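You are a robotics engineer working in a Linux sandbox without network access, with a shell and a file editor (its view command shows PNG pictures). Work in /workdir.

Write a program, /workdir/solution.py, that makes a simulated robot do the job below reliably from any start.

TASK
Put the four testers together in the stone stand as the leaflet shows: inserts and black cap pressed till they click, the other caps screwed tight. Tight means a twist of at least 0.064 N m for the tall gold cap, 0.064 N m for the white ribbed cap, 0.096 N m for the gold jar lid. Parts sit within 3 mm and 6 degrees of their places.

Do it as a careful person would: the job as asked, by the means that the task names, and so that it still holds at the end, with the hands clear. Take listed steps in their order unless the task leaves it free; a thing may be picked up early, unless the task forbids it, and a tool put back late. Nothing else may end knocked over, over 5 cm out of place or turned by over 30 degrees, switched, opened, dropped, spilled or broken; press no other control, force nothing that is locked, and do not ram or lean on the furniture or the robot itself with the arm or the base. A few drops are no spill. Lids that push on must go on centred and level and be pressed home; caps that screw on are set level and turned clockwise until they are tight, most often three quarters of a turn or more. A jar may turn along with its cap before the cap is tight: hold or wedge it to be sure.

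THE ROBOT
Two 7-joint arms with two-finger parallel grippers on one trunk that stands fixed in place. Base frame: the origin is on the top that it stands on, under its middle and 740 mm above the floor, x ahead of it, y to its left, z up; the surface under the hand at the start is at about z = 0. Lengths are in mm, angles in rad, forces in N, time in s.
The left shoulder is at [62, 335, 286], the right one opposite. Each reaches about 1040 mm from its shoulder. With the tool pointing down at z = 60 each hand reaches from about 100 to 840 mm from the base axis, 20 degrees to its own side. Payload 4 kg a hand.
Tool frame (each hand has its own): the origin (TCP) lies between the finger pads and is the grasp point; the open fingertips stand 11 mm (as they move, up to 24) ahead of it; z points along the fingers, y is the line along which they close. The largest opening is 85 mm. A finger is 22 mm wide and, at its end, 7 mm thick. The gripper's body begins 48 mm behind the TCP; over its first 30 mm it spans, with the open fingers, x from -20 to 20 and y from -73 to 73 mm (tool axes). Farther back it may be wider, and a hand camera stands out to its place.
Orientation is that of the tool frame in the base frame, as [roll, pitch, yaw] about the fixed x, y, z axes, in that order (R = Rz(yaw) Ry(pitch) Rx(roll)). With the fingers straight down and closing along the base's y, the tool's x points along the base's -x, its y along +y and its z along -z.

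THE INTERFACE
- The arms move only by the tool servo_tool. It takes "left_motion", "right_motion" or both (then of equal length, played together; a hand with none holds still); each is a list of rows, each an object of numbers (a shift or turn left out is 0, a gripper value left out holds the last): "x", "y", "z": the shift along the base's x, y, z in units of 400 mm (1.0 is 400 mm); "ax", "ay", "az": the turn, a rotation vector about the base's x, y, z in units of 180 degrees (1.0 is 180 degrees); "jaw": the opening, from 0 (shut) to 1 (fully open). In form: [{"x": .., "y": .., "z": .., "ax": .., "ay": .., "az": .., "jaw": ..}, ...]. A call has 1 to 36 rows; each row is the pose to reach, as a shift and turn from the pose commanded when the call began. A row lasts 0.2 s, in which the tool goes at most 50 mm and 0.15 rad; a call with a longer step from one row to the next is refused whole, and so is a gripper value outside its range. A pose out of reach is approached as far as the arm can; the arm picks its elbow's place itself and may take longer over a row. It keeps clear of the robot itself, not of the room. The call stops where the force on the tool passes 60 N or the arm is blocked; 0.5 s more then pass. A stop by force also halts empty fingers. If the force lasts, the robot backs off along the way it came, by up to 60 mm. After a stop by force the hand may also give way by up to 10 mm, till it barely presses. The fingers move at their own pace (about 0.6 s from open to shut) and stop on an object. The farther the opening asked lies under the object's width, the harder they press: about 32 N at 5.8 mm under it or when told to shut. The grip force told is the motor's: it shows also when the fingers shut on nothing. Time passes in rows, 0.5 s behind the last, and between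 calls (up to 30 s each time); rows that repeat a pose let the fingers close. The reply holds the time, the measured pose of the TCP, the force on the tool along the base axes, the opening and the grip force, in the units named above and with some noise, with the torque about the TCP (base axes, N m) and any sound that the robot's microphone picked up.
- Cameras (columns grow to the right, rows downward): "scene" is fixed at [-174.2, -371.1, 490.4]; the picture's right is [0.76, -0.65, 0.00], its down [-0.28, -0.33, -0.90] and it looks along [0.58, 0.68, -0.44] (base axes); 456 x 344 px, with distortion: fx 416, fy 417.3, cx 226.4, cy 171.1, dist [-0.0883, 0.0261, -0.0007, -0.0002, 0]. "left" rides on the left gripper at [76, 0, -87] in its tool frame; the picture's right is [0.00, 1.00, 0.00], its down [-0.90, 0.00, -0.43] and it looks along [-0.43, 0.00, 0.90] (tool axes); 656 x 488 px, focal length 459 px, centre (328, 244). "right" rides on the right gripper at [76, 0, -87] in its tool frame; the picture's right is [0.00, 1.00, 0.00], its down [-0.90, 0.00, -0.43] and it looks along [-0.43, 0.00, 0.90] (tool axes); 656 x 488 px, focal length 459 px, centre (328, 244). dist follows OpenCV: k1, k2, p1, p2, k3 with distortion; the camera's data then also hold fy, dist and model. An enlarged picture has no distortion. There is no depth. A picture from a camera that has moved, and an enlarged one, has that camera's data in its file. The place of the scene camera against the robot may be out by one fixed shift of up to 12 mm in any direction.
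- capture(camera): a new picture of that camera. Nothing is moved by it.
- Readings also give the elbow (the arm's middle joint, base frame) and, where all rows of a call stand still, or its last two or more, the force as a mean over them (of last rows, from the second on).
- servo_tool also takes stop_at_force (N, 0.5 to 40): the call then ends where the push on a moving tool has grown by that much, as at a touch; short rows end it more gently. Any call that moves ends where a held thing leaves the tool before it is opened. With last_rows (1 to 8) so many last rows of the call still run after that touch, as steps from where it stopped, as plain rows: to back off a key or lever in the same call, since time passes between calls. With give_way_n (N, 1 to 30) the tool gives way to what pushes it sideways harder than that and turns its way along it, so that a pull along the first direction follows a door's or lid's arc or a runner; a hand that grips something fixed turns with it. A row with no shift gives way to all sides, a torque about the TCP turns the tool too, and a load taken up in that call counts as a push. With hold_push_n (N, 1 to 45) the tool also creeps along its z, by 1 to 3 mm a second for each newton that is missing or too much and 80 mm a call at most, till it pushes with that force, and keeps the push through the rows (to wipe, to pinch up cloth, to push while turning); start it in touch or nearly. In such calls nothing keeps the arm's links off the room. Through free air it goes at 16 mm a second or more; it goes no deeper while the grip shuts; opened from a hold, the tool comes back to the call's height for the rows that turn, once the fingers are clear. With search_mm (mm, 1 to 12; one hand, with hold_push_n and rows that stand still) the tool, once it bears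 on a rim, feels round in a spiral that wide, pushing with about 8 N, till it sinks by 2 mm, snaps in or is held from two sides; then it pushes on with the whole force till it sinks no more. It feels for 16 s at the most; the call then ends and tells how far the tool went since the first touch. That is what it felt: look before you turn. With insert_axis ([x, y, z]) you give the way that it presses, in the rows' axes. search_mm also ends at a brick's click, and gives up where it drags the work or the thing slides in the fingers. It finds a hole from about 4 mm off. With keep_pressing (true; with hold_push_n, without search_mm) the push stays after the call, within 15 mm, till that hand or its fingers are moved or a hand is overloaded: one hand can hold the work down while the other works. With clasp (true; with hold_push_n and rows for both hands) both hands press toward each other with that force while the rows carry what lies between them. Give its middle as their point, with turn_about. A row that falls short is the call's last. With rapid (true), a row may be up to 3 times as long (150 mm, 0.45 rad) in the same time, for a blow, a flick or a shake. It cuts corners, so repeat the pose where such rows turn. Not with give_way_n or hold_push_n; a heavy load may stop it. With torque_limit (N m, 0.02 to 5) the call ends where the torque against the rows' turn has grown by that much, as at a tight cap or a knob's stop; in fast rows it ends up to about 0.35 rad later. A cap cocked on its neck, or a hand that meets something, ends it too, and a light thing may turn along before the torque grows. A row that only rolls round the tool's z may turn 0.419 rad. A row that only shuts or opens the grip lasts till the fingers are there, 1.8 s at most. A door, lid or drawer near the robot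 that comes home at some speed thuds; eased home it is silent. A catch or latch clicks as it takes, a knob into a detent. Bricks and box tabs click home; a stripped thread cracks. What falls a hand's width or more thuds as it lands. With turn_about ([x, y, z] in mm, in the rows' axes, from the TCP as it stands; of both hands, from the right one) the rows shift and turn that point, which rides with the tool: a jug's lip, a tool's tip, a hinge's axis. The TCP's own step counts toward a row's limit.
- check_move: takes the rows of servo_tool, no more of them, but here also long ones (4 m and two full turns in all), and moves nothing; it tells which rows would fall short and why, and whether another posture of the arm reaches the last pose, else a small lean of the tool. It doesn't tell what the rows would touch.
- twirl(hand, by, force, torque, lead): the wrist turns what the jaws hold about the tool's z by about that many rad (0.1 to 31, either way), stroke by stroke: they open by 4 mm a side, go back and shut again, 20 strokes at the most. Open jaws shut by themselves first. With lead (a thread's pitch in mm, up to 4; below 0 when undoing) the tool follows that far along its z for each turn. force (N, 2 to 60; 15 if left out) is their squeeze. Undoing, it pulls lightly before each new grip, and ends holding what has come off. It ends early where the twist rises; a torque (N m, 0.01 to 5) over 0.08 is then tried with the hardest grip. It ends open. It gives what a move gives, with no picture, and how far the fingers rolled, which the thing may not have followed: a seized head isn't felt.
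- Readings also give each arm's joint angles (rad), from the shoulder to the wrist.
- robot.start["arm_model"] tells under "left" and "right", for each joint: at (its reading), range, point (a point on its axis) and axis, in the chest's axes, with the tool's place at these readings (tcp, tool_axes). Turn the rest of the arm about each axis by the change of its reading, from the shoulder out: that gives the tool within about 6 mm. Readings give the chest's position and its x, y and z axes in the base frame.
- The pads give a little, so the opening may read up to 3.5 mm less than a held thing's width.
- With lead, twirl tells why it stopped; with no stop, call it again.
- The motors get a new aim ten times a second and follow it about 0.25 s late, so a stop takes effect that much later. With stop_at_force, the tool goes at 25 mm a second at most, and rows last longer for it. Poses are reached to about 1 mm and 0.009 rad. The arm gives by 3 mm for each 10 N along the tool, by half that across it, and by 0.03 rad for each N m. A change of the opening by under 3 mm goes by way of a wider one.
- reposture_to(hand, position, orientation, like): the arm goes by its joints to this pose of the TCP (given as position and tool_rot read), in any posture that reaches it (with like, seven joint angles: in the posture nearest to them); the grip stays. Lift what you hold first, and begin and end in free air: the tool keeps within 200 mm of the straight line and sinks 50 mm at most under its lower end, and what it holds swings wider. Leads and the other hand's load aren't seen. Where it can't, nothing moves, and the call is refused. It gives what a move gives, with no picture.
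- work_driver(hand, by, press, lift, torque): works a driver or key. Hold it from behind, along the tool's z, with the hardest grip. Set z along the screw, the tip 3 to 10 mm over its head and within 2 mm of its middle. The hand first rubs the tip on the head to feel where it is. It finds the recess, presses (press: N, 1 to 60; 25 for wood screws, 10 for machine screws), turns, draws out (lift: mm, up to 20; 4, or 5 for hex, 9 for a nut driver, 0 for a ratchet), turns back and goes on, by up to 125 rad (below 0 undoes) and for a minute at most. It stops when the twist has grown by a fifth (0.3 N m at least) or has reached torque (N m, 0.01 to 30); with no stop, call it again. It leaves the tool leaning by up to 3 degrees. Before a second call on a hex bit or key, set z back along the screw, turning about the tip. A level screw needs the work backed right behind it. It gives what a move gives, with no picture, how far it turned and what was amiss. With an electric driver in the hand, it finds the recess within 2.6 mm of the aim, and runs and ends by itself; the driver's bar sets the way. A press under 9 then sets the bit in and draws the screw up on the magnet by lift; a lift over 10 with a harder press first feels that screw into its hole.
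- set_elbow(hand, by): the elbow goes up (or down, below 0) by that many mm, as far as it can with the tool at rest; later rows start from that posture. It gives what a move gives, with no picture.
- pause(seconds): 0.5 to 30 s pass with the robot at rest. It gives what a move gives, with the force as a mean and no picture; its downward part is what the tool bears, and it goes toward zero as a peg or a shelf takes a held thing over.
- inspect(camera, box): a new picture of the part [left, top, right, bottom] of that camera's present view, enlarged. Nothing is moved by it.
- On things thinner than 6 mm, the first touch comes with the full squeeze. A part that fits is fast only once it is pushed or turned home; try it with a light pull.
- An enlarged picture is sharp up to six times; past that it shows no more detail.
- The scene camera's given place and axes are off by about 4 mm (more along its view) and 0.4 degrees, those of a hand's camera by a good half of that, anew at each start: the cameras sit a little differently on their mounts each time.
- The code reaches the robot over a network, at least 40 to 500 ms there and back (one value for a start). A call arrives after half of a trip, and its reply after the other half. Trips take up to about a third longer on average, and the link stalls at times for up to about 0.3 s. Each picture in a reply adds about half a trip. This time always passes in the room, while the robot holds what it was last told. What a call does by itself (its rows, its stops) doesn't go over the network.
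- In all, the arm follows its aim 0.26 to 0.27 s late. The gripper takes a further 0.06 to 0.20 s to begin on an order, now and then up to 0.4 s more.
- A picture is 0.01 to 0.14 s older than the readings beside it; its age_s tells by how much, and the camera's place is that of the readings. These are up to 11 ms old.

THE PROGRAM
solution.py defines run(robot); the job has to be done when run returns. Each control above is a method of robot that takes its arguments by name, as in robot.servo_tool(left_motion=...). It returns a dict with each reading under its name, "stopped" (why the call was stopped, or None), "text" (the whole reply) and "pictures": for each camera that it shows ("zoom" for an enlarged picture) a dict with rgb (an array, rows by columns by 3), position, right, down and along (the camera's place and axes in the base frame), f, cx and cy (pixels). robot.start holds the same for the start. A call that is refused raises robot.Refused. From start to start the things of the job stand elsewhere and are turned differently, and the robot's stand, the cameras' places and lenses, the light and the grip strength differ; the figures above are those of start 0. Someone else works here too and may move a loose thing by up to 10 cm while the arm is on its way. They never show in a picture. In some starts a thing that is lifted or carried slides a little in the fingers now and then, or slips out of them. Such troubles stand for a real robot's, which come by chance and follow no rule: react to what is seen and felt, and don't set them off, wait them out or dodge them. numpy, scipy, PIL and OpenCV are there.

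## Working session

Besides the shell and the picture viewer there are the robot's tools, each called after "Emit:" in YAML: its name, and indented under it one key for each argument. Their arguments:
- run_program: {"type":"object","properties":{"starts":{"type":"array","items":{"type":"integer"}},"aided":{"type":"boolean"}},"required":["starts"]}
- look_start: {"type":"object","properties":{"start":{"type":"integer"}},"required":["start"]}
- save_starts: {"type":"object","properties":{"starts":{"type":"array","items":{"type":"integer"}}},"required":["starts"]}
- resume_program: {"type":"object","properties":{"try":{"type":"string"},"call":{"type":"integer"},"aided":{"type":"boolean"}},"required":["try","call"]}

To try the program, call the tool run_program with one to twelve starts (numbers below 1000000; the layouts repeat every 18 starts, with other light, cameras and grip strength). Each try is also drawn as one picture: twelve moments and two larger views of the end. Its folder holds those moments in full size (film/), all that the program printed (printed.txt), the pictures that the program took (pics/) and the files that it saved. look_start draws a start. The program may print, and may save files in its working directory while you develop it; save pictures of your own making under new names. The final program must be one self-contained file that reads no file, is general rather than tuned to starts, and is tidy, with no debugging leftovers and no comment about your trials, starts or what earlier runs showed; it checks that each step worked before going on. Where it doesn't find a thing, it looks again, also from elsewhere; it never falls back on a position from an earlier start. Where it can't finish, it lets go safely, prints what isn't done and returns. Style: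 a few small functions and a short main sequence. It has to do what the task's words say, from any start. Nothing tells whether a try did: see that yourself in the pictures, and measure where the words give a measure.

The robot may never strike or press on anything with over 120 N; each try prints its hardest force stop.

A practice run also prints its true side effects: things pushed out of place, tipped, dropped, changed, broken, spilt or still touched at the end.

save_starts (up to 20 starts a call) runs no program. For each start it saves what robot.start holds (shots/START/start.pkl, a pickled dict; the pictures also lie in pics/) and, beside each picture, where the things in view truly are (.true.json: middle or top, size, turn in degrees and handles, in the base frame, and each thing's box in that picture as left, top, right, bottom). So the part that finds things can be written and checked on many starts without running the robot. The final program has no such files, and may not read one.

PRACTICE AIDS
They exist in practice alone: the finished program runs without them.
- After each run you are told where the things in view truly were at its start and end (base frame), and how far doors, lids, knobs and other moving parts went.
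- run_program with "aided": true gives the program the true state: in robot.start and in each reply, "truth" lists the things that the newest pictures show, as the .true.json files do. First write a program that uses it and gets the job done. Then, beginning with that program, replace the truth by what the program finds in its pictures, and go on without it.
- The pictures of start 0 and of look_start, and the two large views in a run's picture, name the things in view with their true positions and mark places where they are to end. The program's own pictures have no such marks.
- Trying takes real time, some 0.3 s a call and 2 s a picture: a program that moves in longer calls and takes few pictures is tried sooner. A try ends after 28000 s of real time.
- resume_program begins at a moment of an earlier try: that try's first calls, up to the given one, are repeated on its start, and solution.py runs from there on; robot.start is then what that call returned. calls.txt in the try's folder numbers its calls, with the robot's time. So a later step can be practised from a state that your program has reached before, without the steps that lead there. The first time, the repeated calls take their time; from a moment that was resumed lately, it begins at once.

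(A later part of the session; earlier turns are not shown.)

Emit:
run_program:
  starts: [20,21,29]
  aided: true

```text
start 20: the program ran to its end; ended at 826 s after 404 calls; force stops 0; side effects: none; picture: runs/011_start20/film.png
truly, at the start (base frame, mm): square roll-on bottle middle [145.0, 640.0, 32.0], turned -174.0 degrees; square spray bottle middle [332.0, 746.0, 34.0], turned -97.0 degrees; square oil bottle middle [430.0, 772.0, 26.0], turned -124.0 degrees; square cream jar middle [24.0, 654.0, 19.0], turned 82.0 degrees; roller ball middle [401.0, 613.0, 54.0], turned -90.0 degrees; tall gold cap middle [459.0, 575.0, 15.0], turned 41.0 degrees; spray pump middle [348.0, 438.0, 10.0], turned -175.0 degrees; black spray cap middle [500.0, 450.0, 16.0], turned 52.0 degrees; red dripper middle [401.0, 517.0, 53.0], turned -90.0 degrees; white ribbed cap middle [188.0, 537.0, 14.0], turned 27.0 degrees; inner lid middle [418.0, 702.0, 7.0], turned 159.0 degrees; gold jar lid middle [201.0, 359.0, 11.0], turned -180.0 degrees; left post wall middle [278.0, 51.0, 90.0], turned -90.0 degrees; right post wall middle [278.0, 15.0, 90.0], turned -90.0 degrees; pocket divider middle [446.0, 44.0, 42.0], turned -90.0 degrees; pocket front middle [401.0, 44.0, 32.0], turned -90.0 degrees
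truly, at the end (base frame, mm): square roll-on bottle middle [276.0, 618.0, 56.0], turned -179.0 degrees; square spray bottle middle [276.0, 563.0, 58.0], turned -90.0 degrees; square oil bottle middle [276.0, 506.0, 50.0], turned -89.0 degrees; square cream jar middle [276.0, 450.0, 43.0], turned 2.0 degrees; tall gold cap middle [276.0, 618.0, 91.0], turned -45.0 degrees; black spray cap middle [500.0, 450.0, 16.0], turned 52.0 degrees; red dripper middle [276.0, 506.0, 78.0], turned -44.0 degrees; white ribbed cap middle [276.0, 506.0, 78.0], turned 166.0 degrees; gold jar lid middle [276.0, 450.0, 63.0], turned 167.0 degrees
TROUBLE spray pump the hand didn't get to its place (out of reach)
TROUBLE spray pump the fingers met something
TROUBLE spray pump the fingers met something

start 21: the program ran to its end; ended at 734 s after 461 calls; force stops 0; side effects: none; picture: runs/011_start21/film.png
truly, at the start (base frame, mm): square roll-on bottle middle [467.0, 434.0, 32.0], turned -59.0 degrees; square spray bottle middle [391.0, 721.0, 34.0], turned 150.0 degrees; square oil bottle middle [300.0, 454.0, 26.0], turned -90.0 degrees; square cream jar middle [78.0, 656.0, 19.0], turned -49.0 degrees; roller ball middle [351.0, 563.0, 54.0], turned -90.0 degrees; tall gold cap middle [43.0, 432.0, 15.0], turned -58.0 degrees; spray pump middle [332.0, 242.0, 10.0], turned -78.0 degrees; black spray cap middle [428.0, 598.0, 16.0], turned -3.0 degrees; red dripper middle [351.0, 467.0, 53.0], turned -90.0 degrees; white ribbed cap middle [302.0, 577.0, 14.0], turned -36.0 degrees; inner lid middle [211.0, 288.0, 7.0], turned -91.0 degrees; gold jar lid middle [434.0, 367.0, 11.0], turned 55.0 degrees; pocket divider middle [396.0, -6.0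, 42.0], turned -90.0 degrees; pocket divider middle [396.0, 90.0, 42.0], turned 90.0 degrees; arched mirror middle [440.0, 42.0, 43.0], turned -90.0 degrees; pocket front middle [351.0, -6.0, 32.0], turned -90.0 degrees
truly, at the end (base frame, mm): square roll-on bottle middle [226.0, 568.0, 56.0], turned -1.0 degrees; square spray bottle middle [226.0, 512.0, 58.0], turned 180.0 degrees; square oil bottle middle [226.0, 456.0, 50.0], turned -88.0 degrees; square cream jar middle [223.0, 400.0, 49.0], turned -90.0 degrees; roller ball middle [226.0, 568.0, 91.0], turned -1.0 degrees; tall gold cap middle [226.0, 568.0, 91.0], turned 120.0 degrees; black spray cap middle [226.0, 512.0, 96.0], turned 44.0 degrees; white ribbed cap middle [226.0, 456.0, 78.0], turned -131.0 degrees; inner lid middle [211.0, 288.0, 7.0], turned -91.0 degrees; gold jar lid middle [434.0, 367.0, 11.0], turned 55.0 degrees
TROUBLE cream jar it didn't go in
TROUBLE cream jar lying
TROUBLE cream jar lying
TROUBLE spray pump it isn't where it should be
TROUBLE spray pump the hand didn't get to its place (out of reach)
TROUBLE black cap the hand didn't get to its place (out of reach)

start 29: the program ran to its end; ended at 780 s after 441 calls; force stops 0; side effects: none; picture: runs/011_start29/film.png
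truly, at the start (base frame, mm): square roll-on bottle middle [488.0, 388.0, 32.0], turned 56.0 degrees; square spray bottle middle [276.0, 439.0, 34.0], turned -2.0 degrees; square oil bottle middle [180.0, 190.0, 26.0], turned 78.0 degrees; square cream jar middle [419.0, 408.0, 19.0], turned 6.0 degrees; roller ball middle [401.0, 313.0, 54.0], turned -90.0 degrees; tall gold cap middle [488.0, 247.0, 15.0], turned -139.0 degrees; spray pump middle [177.0, 252.0, 10.0], turned -73.0 degrees; black spray cap middle [451.0, 164.0, 16.0], turned 45.0 degrees; red dripper middle [401.0, 217.0, 53.0], turned -90.0 degrees; inner lid middle [295.0, 29.0, 7.0], turned -114.0 degrees; gold jar lid middle [396.0, 54.0, 11.0], turned -86.0 degrees; tester leaflet middle [626.0, 189.0, 133.0], turned -89.0 degrees; teal t-shirt middle [445.0, 704.0, 18.0]; yellow basket middle [436.0, 705.0, 23.0], turned 90.0 degrees; pocket divider middle [446.0, -160.0, 42.0], turned 90.0 degrees; brush cup middle [266.0, -80.0, 50.0], turned -85.0 degrees
truly, at the end (base frame, mm): square roll-on bottle middle [276.0, 318.0, 56.0], turned 1.0 degrees; square spray bottle middle [276.0, 262.0, 58.0], turned -90.0 degrees; square oil bottle middle [276.0, 206.0, 50.0], turned 2.0 degrees; square cream jar middle [276.0, 150.0, 43.0], turned 1.0 degrees; tall gold cap middle [276.0, 318.0, 91.0], turned 61.0 degrees; black spray cap middle [276.0, 262.0, 96.0], turned 15.0 degrees; white ribbed cap middle [276.0, 206.0, 78.0], turned -117.0 degrees; gold jar lid middle [276.0, 150.0, 63.0], turned 137.0 degrees
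TROUBLE black cap the hand didn't get to its place (out of reach)
```

```bash
cd /workdir; ls; ls src dev runs; wc -l src/* dev/*.py; cat src/a_parts.py src/b_vision.py
```

```text
dev
pics
runs
shots
solution.py
src
start0
tmp
dev:
base.py
build.py
cal0.py
cal1.py
exp1.py
exp2.py
exp3.py
hook.py
kin0.py
layouts.py
mont.py
prof.py
rect.py
rect2.py
t_fit.py
t_plan.py
t_plan2.py
t_rect.py
t_rect2.py
vis0.py

runs:
002_start1
003_start0
004_start0
006_start1
007_start1
007_start19
007_start37
008_start12
009_start12
010_start20
010_start21
010_start29
011_start20
011_start21
011_start29

src:
a_parts.py
b_vision.py
c_arm.py
d_room.py
e_find.py
f_work.py
  210 src/a_parts.py
  110 src/b_vision.py
  143 src/c_arm.py
  165 src/d_room.py
   68 src/e_find.py
  119 src/f_work.py
   68 dev/base.py
   11 dev/build.py
   57 dev/cal0.py
   38 dev/cal1.py
   58 dev/exp1.py
   65 dev/exp2.py
   60 dev/exp3.py
   34 dev/hook.py
   15 dev/kin0.py
   18 dev/layouts.py
   14 dev/mont.py
   18 dev/prof.py
   28 dev/rect.py
   12 dev/rect2.py
   49 dev/t_fit.py
   24 dev/t_plan.py
   18 dev/t_plan2.py
   46 dev/t_rect.py
   26 dev/t_rect2.py
   75 dev/vis0.py
 1549 total
"""Put the four testers together in the stone stand: bottles, then inserts, then caps.

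Things are found by laying their outlines over the hand cameras' pictures.
Poses are 4 x 4 matrices in the base frame; lengths are in mm, angles in rad.
"""
from contextlib import contextmanager, nullcontext
from dataclasses import dataclass
from functools import lru_cache
from itertools import product

import cv2
import numpy as np
from numpy import pi
from scipy.optimize import least_squares
from scipy.spatial.transform import Rotation


class Trouble(Exception):
    """A step didn't work out."""


# ---------------------------------------------------------------- poses

def pose(at=(0, 0, 0), yaw=0.0, pitch=0.0):
    cy, sy, cp, sp = np.cos(yaw), np.sin(yaw), np.cos(pitch), np.sin(pitch)
    return np.array([[cy * cp, -sy, cy * sp, at[0]], [sy * cp, cy, sy * sp, at[1]],
                     [-sp, 0, cp, at[2]], [0, 0, 0, 1]])


def nudge(step):
    """The pose for a small shift and turn; the turn is given as mm at 50 mm from its axis."""
    result = pose(step[:3])
    result[:3, :3] = cv2.Rodrigues(np.asarray(step[3:], float) / 50)[0]
    return result


def apply(where, points):
    return np.asarray(points, float) @ where[:3, :3].T + where[:3, 3]


def difference(start, end):
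    """The shift and the rotation vector that lead from one pose to another."""
    return (end - start)[:3, 3], Rotation.from_matrix(end[:3, :3] @ start[:3, :3].T).as_rotvec()


def between(start, end, share):
    shift, turn = difference(start, end)
    result = pose(share * shift) + start - np.eye(4)
    result[:3, :3] = Rotation.from_rotvec(share * turn).as_matrix() @ start[:3, :3]
    return result


def raised(start, by):
    return pose((0, 0, by)) @ start


def turned(start, angle, about):
    """The pose turned round the vertical through a point."""
    return pose(about, angle) @ pose(-np.asarray(about)) @ start


def grid(xs, ys):
    return np.stack(np.meshgrid(xs, ys, [0.0]), -1)[:, :, 0]


inverse, norm = np.linalg.inv, np.linalg.norm


# ---------------------------------------------------------------- the kit

@dataclass(frozen=True)
class Shape:
    """A thing as rings round its z axis, from the foot up, and what the hand may do with it."""
    name: str
    rings: tuple            # (height, radius) when round, (height, half x, half y) when square
    marks: tuple = ()       # further edges that show from above: (y, ring)
    width: float = 0.0      # between the fingers
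    hold: float = 0.0       # the height down to which the fingertips may come

    @property
    def height(self):
        return self.rings[-1][0]

    @property
    def square(self):
        return len(self.rings[0]) == 3


def bottle(name, half, height, hold, neck=6.9, bore=5.3, shoulder=14.5):
    top = height - shoulder
    return Shape(name, ((0.5, half, half), (top, half, half), (top + 2, half - 1.6, half - 1.6),
                        (top + 4, neck), (height, neck)), ((0, (height, bore)),), 2 * half, hold)


def cap(name, radius, height, hold):
    return Shape(name, ((0, radius), (height - 1, radius), (height, radius - 1)), (), 2 * radius, hold)


def pocket(half):
    return (38, half + 0.5, half + 0.5), (40, half + 1.9, half + 1.9)


JAR = bottle("cream jar", 21, 37, 18.5, neck=17, bore=14.8, shoulder=11.5)
OIL = bottle("oil bottle", 15, 51, 21)
SPRAY = bottle("spray bottle", 13, 67, 30)
ROLL_ON = bottle("roll-on bottle", 11, 63, 28)
INNER_LID = Shape("inner lid", ((0, 14.5), (2.5, 14.5), (2.5, 17.2), (4, 17.2), (4, 6), (13.5, 6)), (), 12, 6)
DRIPPER = Shape("red dripper", ((0, 5), (7, 5), (7, 7.3), (8.2, 7.3), (8.2, 6.2), (16, 6.2), (16.3, 1.8), (20.4, 1.1)),
                (), 12.4, 9)
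BALL = Shape("roller ball", ((0, 5), (7, 5), (7, 7.3), (8.2, 7.3), (8.2, 6.6), (16.5, 6.6), (18, 4.4), (21.5, 1)),
             (), 13.2, 9)
PUMP = Shape("spray pump", ((0, 1.5), (36, 1.5), (36, 3.4), (43.7, 4), (43.7, 10), (56, 10), (56, 4.6),
                            (59.2, 4.6), (59.2, 6.3), (71.3, 6.3)), (), 20, 40)
JAR_LID = cap("gold jar lid", 20.8, 21, 5)
WHITE_CAP = cap("white ribbed cap", 11.5, 27, 8)
BLACK_CAP = cap("black cap", 12.5, 31, 10)
GOLD_CAP = cap("tall gold cap", 10.3, 29, 8)

POCKETS = {JAR: -80, OIL: -24, SPRAY: 32, ROLL_ON: 88}      # along the stand
STAND = Shape("stand", ((0, 39.8, 119.8), (40, 39.8, 119.8)),
              tuple((y, ring) for part, y in POCKETS.items() for ring in pocket(part.width / 2)))
RACK = Shape("rack", ((0, 17.8, 69.8), (50, 17.8, 69.8)), ((0, (50, 5.5)),))


@dataclass(frozen=True)
class Step:
    """A part, the tester it belongs to, and the heights of its foot as it meets that, rests on it and is home."""
    part: Shape
    tester: Shape
    meets: float
    rests: float
    home: float
    twist: float = 0.0      # N m to screw it on with; the other inserts and caps are pressed


STEPS = [Step(part, part, 40, 24, 24) for part in POCKETS] + [
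    Step(INNER_LID, JAR, 61, 58.3, 57.3), Step(DRIPPER, OIL, 75, 69, 68),
    Step(PUMP, SPRAY, 91, 38.5, 37.5), Step(BALL, ROLL_ON, 87, 81, 80),
    Step(JAR_LID, JAR, 62, 55.7, 52.5, 0.2), Step(WHITE_CAP, OIL, 85, 68.3, 64.5, 0.15),
    Step(BLACK_CAP, SPRAY, 109, 81.8, 80.4), Step(GOLD_CAP, ROLL_ON, 98, 80.1, 76.5, 0.15)]


def middle(shape, where):
    return apply(where, (0, 0, shape.height / 2))


def lying(part, spot=(0, 0, 0), yaw=0.0):
    return pose((*spot[:2], part.width / 2), yaw, pi / 2) @ pose((0, 0, -part.height / 2))


def ring_points(ring, y=0.0):
    """Points along a ring, and its direction at each."""
    if len(ring) == 2:
        angle = np.linspace(0, 2 * pi, max(8, int(ring[1] * 3)), endpoint=False)
        flat = ring[1] * np.exp(1j * angle)
        along = 1j * np.exp(1j * angle)
    else:
        sides = [(np.linspace(4 - a, a - 4, min(int(a), 30)) + 1j * b) * 1j ** k
                 for k, (a, b) in enumerate([ring[1:], ring[:0:-1]] * 2)]
        flat = np.concatenate(sides)
        along = np.concatenate([np.full(len(side), 1j ** k) for k, side in enumerate(sides)])
    zero = np.zeros(len(flat))
    return np.c_[flat.real, flat.imag + y, zero + ring[0]], np.c_[along.real, along.imag, zero]


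def flank_points(low, high, eye):
    """The two lines in which the wall between two rings ends, as seen from the eye."""
    sight = complex(*eye[:2])
    if len(high) == 2:
        spread = np.arccos(min(1.0, high[1] / max(abs(sight), 1e-6)))
        ends = [[ring[1] * np.exp(1j * (np.angle(sight) + side * spread)) for ring in (low, high)]
                for side in (-1, 1)]
    else:
        corners = np.array([complex(a * (high[1] - 1.2), b * (high[2] - 1.2)) for a, b in product((-1, 1), repeat=2)])
        bearing = np.angle((sight - corners) * sight.conjugate())
        ends = [[corners[i]] * 2 for i in (bearing.argmin(), bearing.argmax())]
    count = int((high[0] - low[0]) / 2)
    for a, b in ends:
        a, b = np.array([a.real, a.imag, low[0]]), np.array([b.real, b.imag, high[0]])
        yield np.linspace(a, b, count + 2)[1:-1], np.tile((b - a) / norm(b - a), (count, 1))


def inside(shape, points):
    heights = np.array([ring[0] for ring in shape.rings])
    x, y, z = np.moveaxis(points, -1, 0)
    size_x, size_y, boxy = (np.interp(z, heights, column) for column in
                            zip(*[(ring[1], ring[-1], len(ring) == 3) for ring in shape.rings]))
    in_box = (abs(x) < size_x - 0.2) & (abs(y) < size_y - 0.2) & (abs(x) + abs(y) < size_x + size_y - 2.5)
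    return (z > heights[0] + 0.1) & (z < heights[-1] - 0.1) & np.where(boxy > 0.5, in_box, np.hypot(x, y) < size_x - 0.2)


@lru_cache(None)
def ring_edges(shape):
    return [ring_points(ring) for ring in shape.rings] + [ring_points(ring, y) for y, ring in shape.marks]


def outline(shape, where, eye):
    """The edges of a thing that the eye sees: points and directions, in the thing's own frame."""
    eye = apply(inverse(where), eye)
    edges = list(ring_edges(shape))
    for low, high in zip(shape.rings, shape.rings[1:]):
        if high[0] - low[0] >= 4:
            edges += flank_points(low, high, eye)
    points, along = (np.vstack(column) for column in zip(*edges))
    sight = (eye - points) / norm(eye - points, axis=1, keepdims=True)
    hidden = inside(shape, points[:, None] + np.geomspace(0.5, 70, 24)[:, None] * sight[:, None]).any(1)
    shown = ~hidden & (abs((sight * along).sum(1)) < 0.93)
    return points[shown], along[shown]


# ---------------------------------------------------------------- pictures

LENS = pose((75.7, 0, -86.9), 0, -0.4445) @ pose(yaw=pi / 2)    # a hand's camera in its tool frame
FOCAL, CENTRE = 458.9, np.array([328, 244])


def sample(image, pixels):
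    flat = pixels.reshape(-1, pixels.shape[-2], 2).astype(np.float32)
    return cv2.remap(image, flat, None, cv2.INTER_LINEAR).reshape(pixels.shape[:-1] + image.shape[2:])


class View:
    """A picture, the place of its camera, and how strongly and which way edges run at each pixel."""

    def __init__(self, picture, tool, lens):
        self.tool, self.camera = tool, tool @ lens
        self.focal, self.centre = picture["f"], np.array([picture["cx"], picture["cy"]]) - 0.5
        self.colour = cv2.GaussianBlur(np.log(picture["rgb"].astype(np.float32) + 15), (0, 0), 0.8)
        gx, gy = (cv2.Scharr(self.colour, -1, *order) / 32 for order in ((1, 0), (0, 1)))
        energy = (gx * gx + gy * gy).sum(2)
        self.slope = np.dstack([(gx * gx - gy * gy).sum(2), (2 * gx * gy).sum(2)])
        self.edges = self.slope / (energy + 8 * np.median(energy) + 1e-4)[..., None]
        self.free = np.ones(energy.shape, np.float32)

    @property
    def eye(self):
        return self.camera[:3, 3]

    def project(self, points):
        local = (points - self.eye) @ self.camera[:3, :3]
        return local[..., :2] / np.maximum(local[..., 2:], 1) * self.focal + self.centre

    def leave_out(self, points):
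        """Pay no heed to what lies within the points' outline."""
        hull = cv2.convexHull(self.project(points).clip(-9000, 9000).astype(np.int32))
        cv2.fillConvexPoly(self.free, hull, 0)
        cv2.polylines(self.free, [hull], True, 0, 5)
        self.edges *= self.free[..., None]

    def scale(self, point):
        """Pixels to the mm."""
        return self.focal / max(1, (point - self.eye) @ self.camera[:3, 2])

    def trace(self, where, points, along):
        """An outline's pixels, its normals there, and the edge pattern that those ask for."""
        pixels = self.project(apply(where, points))
        run = self.project(apply(where, points + 0.1 * along)) - pixels
        nx, ny = run[:, 1] / norm(run, axis=1), -run[:, 0] / norm(run, axis=1)
        return pixels, np.c_[nx, ny], np.c_[nx * nx - ny * ny, 2 * nx * ny]

    def nearest_edges(self, pixels, normals, pattern, reach):
        """How far along each normal the most likely edge lies, and how clear it is."""
        steps = np.linspace(-reach, reach, 2 * int(2 * reach) + 3)
        line = pixels[:, None] + steps[:, None] * normals[:, None]
        slope, clear = ((sample(field, line) * pattern[:, None]).sum(2).clip(0) for field in (self.slope, self.edges))
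        left, here, right = np.sqrt([slope[:, :-2], slope[:, 1:-1], slope[:, 2:]])
        merit = (here > left) * (here >= right) * clear[:, 1:-1] * np.exp(-1.5 * (steps[1:-1] / reach) ** 2)
        offset = steps[1:-1] + (steps[1] - steps[0]) * (right - left) / (4 * here - 2 * left - 2 * right + 1e-9)
        best = np.arange(len(pixels)), merit.argmax(1)
        return offset[best].clip(-reach, reach), merit[best]


def match(view, shape, where):
    """The share of a thing's outline that a picture bears out."""
    pixels, _, pattern = view.trace(where, *outline(shape, where, view.eye))
    return (sample(view.edges, pixels) * pattern).sum() / max(sample(view.free, pixels).sum(), 0.6 * len(pixels))


def sweep(views, shape, guess, span, step, turns=(0,)):
    """The best of the poses on a level grid round a guess."""
    ticks = np.arange(-span, span + step / 2, step)
    shifts, centre = grid(ticks, ticks).reshape(-1, 3), middle(shape, guess)
    fields = [cv2.GaussianBlur(view.edges, (0, 0), 0.4 * step * view.scale(centre)) for view in views]
    found = []
    for turn in turns:
        where, score = turned(guess, turn, centre), 0
        for view, field in zip(views, fields):
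            points, along = outline(shape, where, view.eye)
            pattern = view.trace(where, points, along)[2]
            score += (sample(field, view.project(apply(where, points) + shifts[:, None])) * pattern).sum(2).mean(1)
        found.append((score.max(), pose(shifts[score.argmax()]) @ where))
    return max(found, key=lambda item: item[0])[1]


LEVEL = (5, 5, 0.01, 0.01, 0.01, 5)


def refine(views, shape, where, doubt=LEVEL, axes=np.eye(4), reaches=(1, 0.7, 0.5, 0.4, 0.3)):
    """Draw an outline onto the pictures' edges; doubt tells how free each shift and turn is."""
    pivot = pose(middle(shape, where)) @ (axes * (np.arange(4) < 3) + np.diag([0, 0, 0, 1]))
    held, total, stiffness = inverse(pivot) @ where, np.zeros(6), (0.3 / np.array(doubt)) ** 2
    for reach in reaches:
        rows = []
        for view in views:
            scale = view.scale(pivot[:3, 3])
            points, along = outline(shape, where, view.eye)
            pixels, normals, pattern = view.trace(where, points, along)
            offset, merit = view.nearest_edges(pixels, normals, pattern, max(1.5, reach * scale))
            moved = [view.project(apply(pivot @ nudge(total + step) @ held, points)) for step in 0.01 * np.eye(6)]
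            rows.append(np.c_[100 * ((moved - pixels) * normals).sum(2).T / scale, offset / scale, merit])
        rows, step = np.vstack(rows), np.zeros(6)
        slopes, offset, merit = rows[:, :6], rows[:, 6], rows[:, 7]
        for _ in range(6):
            weighted = slopes.T * merit / (1 + ((offset - slopes @ step) / (0.3 * reach)) ** 2)
            step = np.linalg.solve(weighted @ slopes + np.diag(stiffness), weighted @ offset - stiffness * total)
        total += step
        where = pivot @ nudge(total) @ held
    return where
```

```bash
cd /workdir; cat src/c_arm.py src/d_room.py
```

```text
# ---------------------------------------------------------------- the arm

UPPER_ARM, FOREARM, HAND, WIDE = 420.8, 314.3, 309.5, 85
HALF_TURN = np.diag([-1.0, -1, 1])


def tip(opening):
    """How far the fingertips stand ahead of the TCP."""
    return np.sqrt(57.5 ** 2 - (opening / 2 - 5.5) ** 2) - 33


def finger(opening, side):
    """Points on one finger and its links, in the tool frame."""
    y, z = opening / 2, tip(opening)
    profile = (y, z), (y + 7, z), (y + 14, z - 9), (y + 15, z - 27), (y + 34, z - 47), (y, z - 37), (y + 8, -48), (72, -72)
    return np.array([(x, side * y, z) for x in (-11, 0, 11) for y, z in profile])


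def hand_balls(opening):
    """The hand as balls: x, y, z and radius, in the tool frame."""
    body = [(0, 0, -68, 22), (0, 0, -100, 45), (0, 0, -150, 46), (0, 0, -200, 48), (0, 0, -255, 50), (0, 0, -HAND, 58),
            (-40, 0, -100, 26), (50, 0, -105, 26), (84, 0, -102, 28), (0, 55, -85, 20), (0, -55, -85, 20)]
    points = np.vstack([finger(opening, -1), finger(opening, 1)])
    return np.vstack([np.c_[points, np.zeros(len(points))], body])


class Arm:
    """One arm with its gripper and camera."""

    def __init__(self, robot, side):
        self.robot, self.side, self.lens = robot, side, LENS
        self.sign = 1 if side == "left" else -1
        self.shoulder, self.rest = np.array([(60, 330 * self.sign, 286), (240, 440 * self.sign, 470)])
        self.senses = np.array([-self.sign, 1, 1, 1, self.sign, 1, self.sign])
        self.read(robot.start)
        self.aim, self.clicks, self.sight_error = self.tool, 0, 7.0

    def read(self, reply):
        position, angles, self.joints, self.opening, self.force, self.torque = (
            np.array(reply[f"{self.side}_{key}"], float)
            for key in ("position", "tool_rot", "joint angles", "grip_width", "wrist_force", "wrist_torque"))
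        self.tool = pose(position)
        self.tool[:3, :3] = Rotation.from_euler("xyz", angles).as_matrix()

    def command(self, control, **arguments):
        """Use one of the robot's controls, and tell why it stopped early, if it did."""
        try:
            reply = getattr(self.robot, control)(**arguments)
        except self.robot.Refused as refusal:
            raise Trouble(f"{control} was refused: {refusal}") from refusal
        self.read(reply)
        self.clicks += "snap" in str(reply.get("heard"))
        return reply["stopped"]

    def postures(self, tools):
        """The joint angles for each tool pose, with the elbow up, and how much room they leave to their limits."""
        wrist = tools[:, :3, 3] - HAND * tools[:, :3, 2] - self.shoulder
        x, y, z = wrist.T
        swing = np.arctan2(y, x)
        elbow = np.arccos(np.clip((norm(wrist, axis=1) ** 2 - UPPER_ARM ** 2 - FOREARM ** 2)
                                  / (2 * UPPER_ARM * FOREARM), -1, 1))
        lift = np.arctan2(np.hypot(x, y), z) - np.arctan2(FOREARM * np.sin(elbow), UPPER_ARM + FOREARM * np.cos(elbow))
        rest = Rotation.from_euler("ZY", np.c_[swing, lift + elbow]).inv().as_matrix() @ tools[:, :3, :3] @ HALF_TURN
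        twist, bend = np.arctan2(rest[:, 1, 2], rest[:, 0, 2]), np.arccos(rest[:, 2, 2].clip(-1, 1))
        roll = np.arctan2(rest[:, 2, 1], -rest[:, 2, 0])
        room = np.min([2.4 - abs(swing), elbow - 0.3, 3 * (2.5 - elbow), 2.9 - abs(twist), bend - 0.2, 1.98 - bend,
                       2.9 - abs(roll)], axis=0)
        return np.c_[swing, lift, 0 * lift, elbow, twist, bend, roll] * self.senses, room

    def tool_at(self, joints):
        swing, lift, _, elbow, twist, bend, roll = joints * self.senses
        return (pose(self.shoulder, swing, lift) @ pose((0, 0, UPPER_ARM), 0, elbow)
                @ pose((0, 0, FOREARM), twist, bend) @ pose((0, 0, HAND), roll + pi))

    def follow(self, tools, opening=None, **guards):
        """Pass through the tool poses, one to a row; tell whether a guard ended the move."""
        rows = []
        for tool in tools:
            shift, turn = difference(self.aim, tool)
            rows.append(dict(zip(("x", "y", "z", "ax", "ay", "az"), np.r_[shift / 400, turn / pi].tolist())))
            if opening is not None:
                rows[-1]["jaw"] = float(np.clip(opening / WIDE, 0, 1))
        stopped = self.command("servo_tool", **{f"{self.side}_motion": rows}, **guards)
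        short = norm(difference(self.tool, tools[-1])[0]) > 5
        self.aim = self.tool if stopped or short or "hold_push_n" in guards else tools[-1]
        if (stopped or short) and not guards:
            raise Trouble(f"the hand didn't get to its place ({stopped or 'out of reach'})")
        return bool(stopped)

    def move(self, target, step=35.0, opening=None, **guards):
        """Go in a straight line, by so many mm to a row."""
        shift, turn = difference(self.aim, target)
        count = min(36, int(max(norm(shift) / step, norm(turn) / 0.13)) + 1)
        return self.follow([between(self.aim, target, (i + 1) / count) for i in range(count)], opening, **guards)

    def lower(self, depth, force, step=2.0):
        """Go straight down, but no farther than till something pushes back with the force."""
        start = self.aim
        touched = self.move(raised(start, -depth), step, stop_at_force=force)
        if touched:
            self.aim = raised(start, self.tool[2, 3] - start[2, 3])
        return touched

    def swing_to(self, target):
        """Go to a pose by the joints."""
        stopped = self.command("reposture_to", hand=self.side, position=target[:3, 3].tolist(),
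                               orientation=Rotation.from_matrix(target[:3, :3]).as_euler("xyz").tolist(),
                               like=self.postures(target[None])[0][0].tolist())
        self.aim = self.tool if stopped else target
        if stopped:
            raise Trouble(f"the arm didn't get to its place ({stopped})")

    def park(self):
        """Take the hand up beside its own shoulder, unless it's there."""
        tools = np.array([pose(self.rest, yaw, pi) for yaw in np.arange(0, 2 * pi, 0.3)])
        if norm(self.aim[:3, 3] - self.rest) > 20:
            self.move(raised(self.aim, max(0, 330 - self.aim[2, 3])))
            joints, room = self.postures(tools)
            self.swing_to(tools[(abs(joints - self.joints).max(1) + 9 * (room < 0.05)).argmin()])

    def grip(self, opening):
        self.follow([self.aim], opening)

    def sees(self, point, radius):
        x, y, z = apply(inverse(self.tool @ self.lens), point)
        return z > 0 and ((np.abs([x, y]) + radius) * FOCAL / z < CENTRE).all()

    def look(self, point=None, radius=None):
        """A view from the hand's camera, enlarged round a point if one is given, with the fingers left out."""
        if point is None:
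            picture = self.robot.capture(camera=self.side)["pictures"][self.side]
        else:
            local = apply(inverse(self.tool @ self.lens), point)
            half = CENTRE * np.clip(radius * FOCAL / local[2] / CENTRE[1], 1 / 6, 1)
            centre = np.clip(local[:2] / local[2] * FOCAL + CENTRE, half, 2 * CENTRE - half)
            box = np.r_[centre - half, centre + half].round().astype(int).tolist()
            picture = self.robot.inspect(camera=self.side, box=box)["pictures"]["zoom"]
        view = View(picture, self.tool, self.lens)
        for side in (-1, 1):
            view.leave_out(apply(self.tool, finger(self.opening, side)))
        return view


# ---------------------------------------------------------------- where the hand may go

ROBOT = [(Shape("arm base", ((0, 55), (200, 55), (200, 85), (370, 85))), pose((60, y, 0))) for y in (-330, 330)] + [
    (Shape("mast foot", ((0, 52), (85, 52))), pose()),
    (Shape("mast bracket", ((0, 95, 27), (25, 95, 27))), pose((-25, 0, 85))),
    (Shape("mast", ((0, 25), (700, 25))), pose((0, 0, 100), 0, -0.26))]
PARKED_HAND = Shape("parked hand", ((-20, 115), (150, 115), (150, 70), (400, 70)))
LEANS = np.radians([0] + [side * lean for lean in (8, 16, *range(25, 136, 10)) for side in (1, -1)])
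BACK = pose((0, 0, -95))        # from a grasp to the place from which the part is looked at
PLAY = 10                       # by which the fingers open wider than a part


def distance(shape, where, points):
    """How far points lie outside a thing."""
    x, y, z = np.moveaxis(apply(inverse(where), points), -1, 0)
    result = np.inf
    for low, high in zip(shape.rings, shape.rings[1:]):
        if high[0] > low[0]:
            across = (np.hypot((abs(x) - low[1]).clip(0), (abs(y) - low[2]).clip(0)) if len(low) == 3
                      else (np.hypot(x, y) - low[1]).clip(0))
            result = np.minimum(result, np.hypot(across, np.maximum(low[0] - z, z - high[0]).clip(0)))
    return result


def spread(poses, points):
    return np.einsum("nij,kj->nki", poses[:, :3, :3], points) + poses[:, None, :3, 3]


@lru_cache(None)
def grasps(part):
    """Tool poses in a part's own frame, by lean and by turn (clockwise from above)."""
    turns = -np.arange(0, 2 * pi, pi / 2 if part.square else pi / 12)
    return np.array([[pose((0, 0, part.hold + 7 * np.cos(lean) + 11 * abs(np.sin(lean))), turn, pi - lean)
                      @ pose((0, 0, 7 - tip(part.width))) for turn in turns] for lean in LEANS])


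def touch(part, held):
    """For each pose in the hand, along how many mm the pads bear on a part."""
    heights = [ring[0] for ring in part.rings if ring[1] == part.width / 2]
    lines = [(0, 0)] + list(product((-6, 6), repeat=2)) * part.square
    x, _, z = np.array([spread(held, [(*line, up) for up in np.arange(heights[0], heights[-1])]) for line in lines]).T
    return ((abs(x) < 10) & (z < tip(part.width) - 1.5) & (z > tip(part.width) - 36)).any(2).sum(0)


@dataclass
class Move:
    """The arm that moves a part, its tool poses as it picks it up and puts it down, and where the part is then."""
    arm: Arm
    pick: np.ndarray
    put: np.ndarray
    place: np.ndarray


class Room:
    """Where the things are, and what it costs an arm to put its hand among them."""

    def __init__(self, robot):
        self.arm, self.idle, self.places = Arm(robot, "left"), Arm(robot, "right"), {}

    @contextmanager
    def other_arm(self):
        self.arm, self.idle = self.idle, self.arm
        try:
            yield
        finally:
            self.arm, self.idle = self.idle, self.arm

    def gaps(self, tools, opening, without=()):
        """How far the hand stays from each thing, and from the table, at each tool pose."""
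        balls = hand_balls(opening)
        points = spread(tools, balls[:, :3])
        things = ROBOT + [(PARKED_HAND, pose(self.idle.rest))] + [
            item for item in self.places.items() if item[0] not in without]
        return (np.array([distance(*thing, points) for thing in things] + [points[..., 2]]) - balls[:, 3]).min(2)

    def cost(self, tools, opening, without=(), so_far=0.0):
        """What speaks against each tool pose: tight places, and joints near their limits."""
        room = self.arm.postures(tools)[1]
        cost = so_far + np.where(room > 0, np.exp(-room.clip(0) / 0.1), np.inf)
        left = cost < np.inf
        gaps = self.gaps(tools[left], opening, without)
        cost[left] += np.where(gaps > 1, 3 * np.exp(-gaps.clip(0) / 6), np.inf).sum(0)
        return cost

    def holds(self, part, where, floor=2.0):
        """The tool poses that hold a part where it is, with the fingers over a floor, and the cost of each."""
        every = where @ grasps(part)
        tools = every.reshape(-1, 4, 4)
        tools[:, 2, 3] += (floor - spread(tools, hand_balls(part.width + PLAY)[:48, :3])[..., 2].min(1)).clip(0)
        slope, bearing = np.arccos(-tools[:, 2, 2].clip(-1, 1)), touch(part, inverse(tools) @ where)
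        cost = np.where((slope < 1.2) & (abs(tools[:, 2, 1]) < 0.27) & (bearing >= 3),
                        4 * slope ** 2 + 8 * abs(tools[:, 2, 1]) + 6 / bearing.clip(1), np.inf)
        for way in (tools, tools @ between(pose(), BACK, 0.3), tools @ BACK, raised(tools, 60)):
            cost = self.cost(way, part.width + PLAY, (part,), cost)
        return every, cost.reshape(every.shape[:2])

    def free_spots(self, part):
        """Places on the bare table, well in reach, where a part may be put down for a new grasp."""
        spots = grid(np.arange(150, 500, 20), np.arange(-200, 700, 20) * self.arm.sign).reshape(-1, 3)
        things = ROBOT + [item for item in self.places.items() if item[0] is not part]
        room = np.min([distance(*thing, spots) for thing in things], axis=0)
        reach = norm(spots[:, :2] - self.arm.shoulder[:2], axis=1)
        merit = np.minimum(room, 110) - 0.2 * abs(reach - 400) - 1000 * (room < 60)
        for _ in range(3):
            spot = spots[merit.argmax()]
            if merit.max() < -500:
                return
            merit[norm(spots - spot, axis=1) < 100] = -np.inf
            if part is not PUMP:
                yield pose(spot, np.arctan2(*(spot - self.arm.shoulder)[1::-1]))
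            for yaw in np.arange(0, 2 * pi, pi / 4):
                yield lying(part, spot, yaw)

    def plan(self, part, goal):
        """The cheapest next move that brings a part to its goal, if need be by way of a spot on the table."""
        def link(start, end, place):
            total = start[1].min(1) + end[1].min(1) - 0.5 * np.sin(LEANS)
            lean = total.argmin()
            return total[lean], Move(self.arm, *(tools[lean, cost[lean].argmin()] for tools, cost in (start, end)), place)

        first, last = self.holds(part, self.places[part]), self.holds(part, goal)
        plans = [link(first, last, goal)]
        for spot in self.free_spots(part) if plans[0][0] > 20 else ():
            stop = self.holds(part, spot)
            onward = link(stop, last, goal)[0]
            if onward < np.inf or part is not PUMP:
                cost, move = link(first, stop, spot)
                if cost > 20:
                    with self.other_arm():
                        far, other = link(self.holds(part, self.places[part]), self.holds(part, spot), spot)
                    plans.append((far + min(onward, 50) + 20, other))
                plans.append((cost + min(onward, 50), move))
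        cost, move = min(plans, key=lambda plan: plan[0])
        if cost == np.inf:
            raise Trouble("there is no room for the hand")
        return move

    def travel(self, target):
        """Take the hand to a pose, over the tops of the things."""
        arm = self.arm
        self.idle.park()
        for height in (190, 250, 320):
            height = max(height, min(320, max(arm.aim[2, 3], target[2, 3])))
            ends = np.array([raised(tool, max(0, height - tool[2, 3])) for tool in (arm.aim, target)])
            joints, room = arm.postures(ends)
            way = np.array([arm.tool_at(step) for step in np.linspace(*joints, 17)[1:-1]])
            if room[1] > 0 and way[:, 2, 3].min() > 170 and self.gaps(way, WIDE).min() > 25:
                break
        if ends[0, 2, 3] > arm.aim[2, 3] + 10:
            arm.move(ends[0])
        arm.swing_to(ends[1])
        if ends[1, 2, 3] > target[2, 3]:
            arm.move(target, 25)

    def face(self, point, offset, yaws=np.arange(0, 2 * pi, pi / 8)):
        """Take the hand to where it has an offset to a point, as upright as it can be."""
        arm, slopes = self.arm, LEANS[:11]
        tools = np.array([pose(point, yaw, pi - slope) @ offset for yaw in yaws for slope in slopes])
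        cost = (self.cost(tools, WIDE) + 6 * np.tile(slopes, len(yaws)) ** 2
                + 0.3 * abs(arm.postures(tools)[0] - arm.joints).max(1))
        if cost.min() == np.inf:
            raise Trouble("a place is out of the hand's sight")
        self.travel(tools[cost.argmin()])
```

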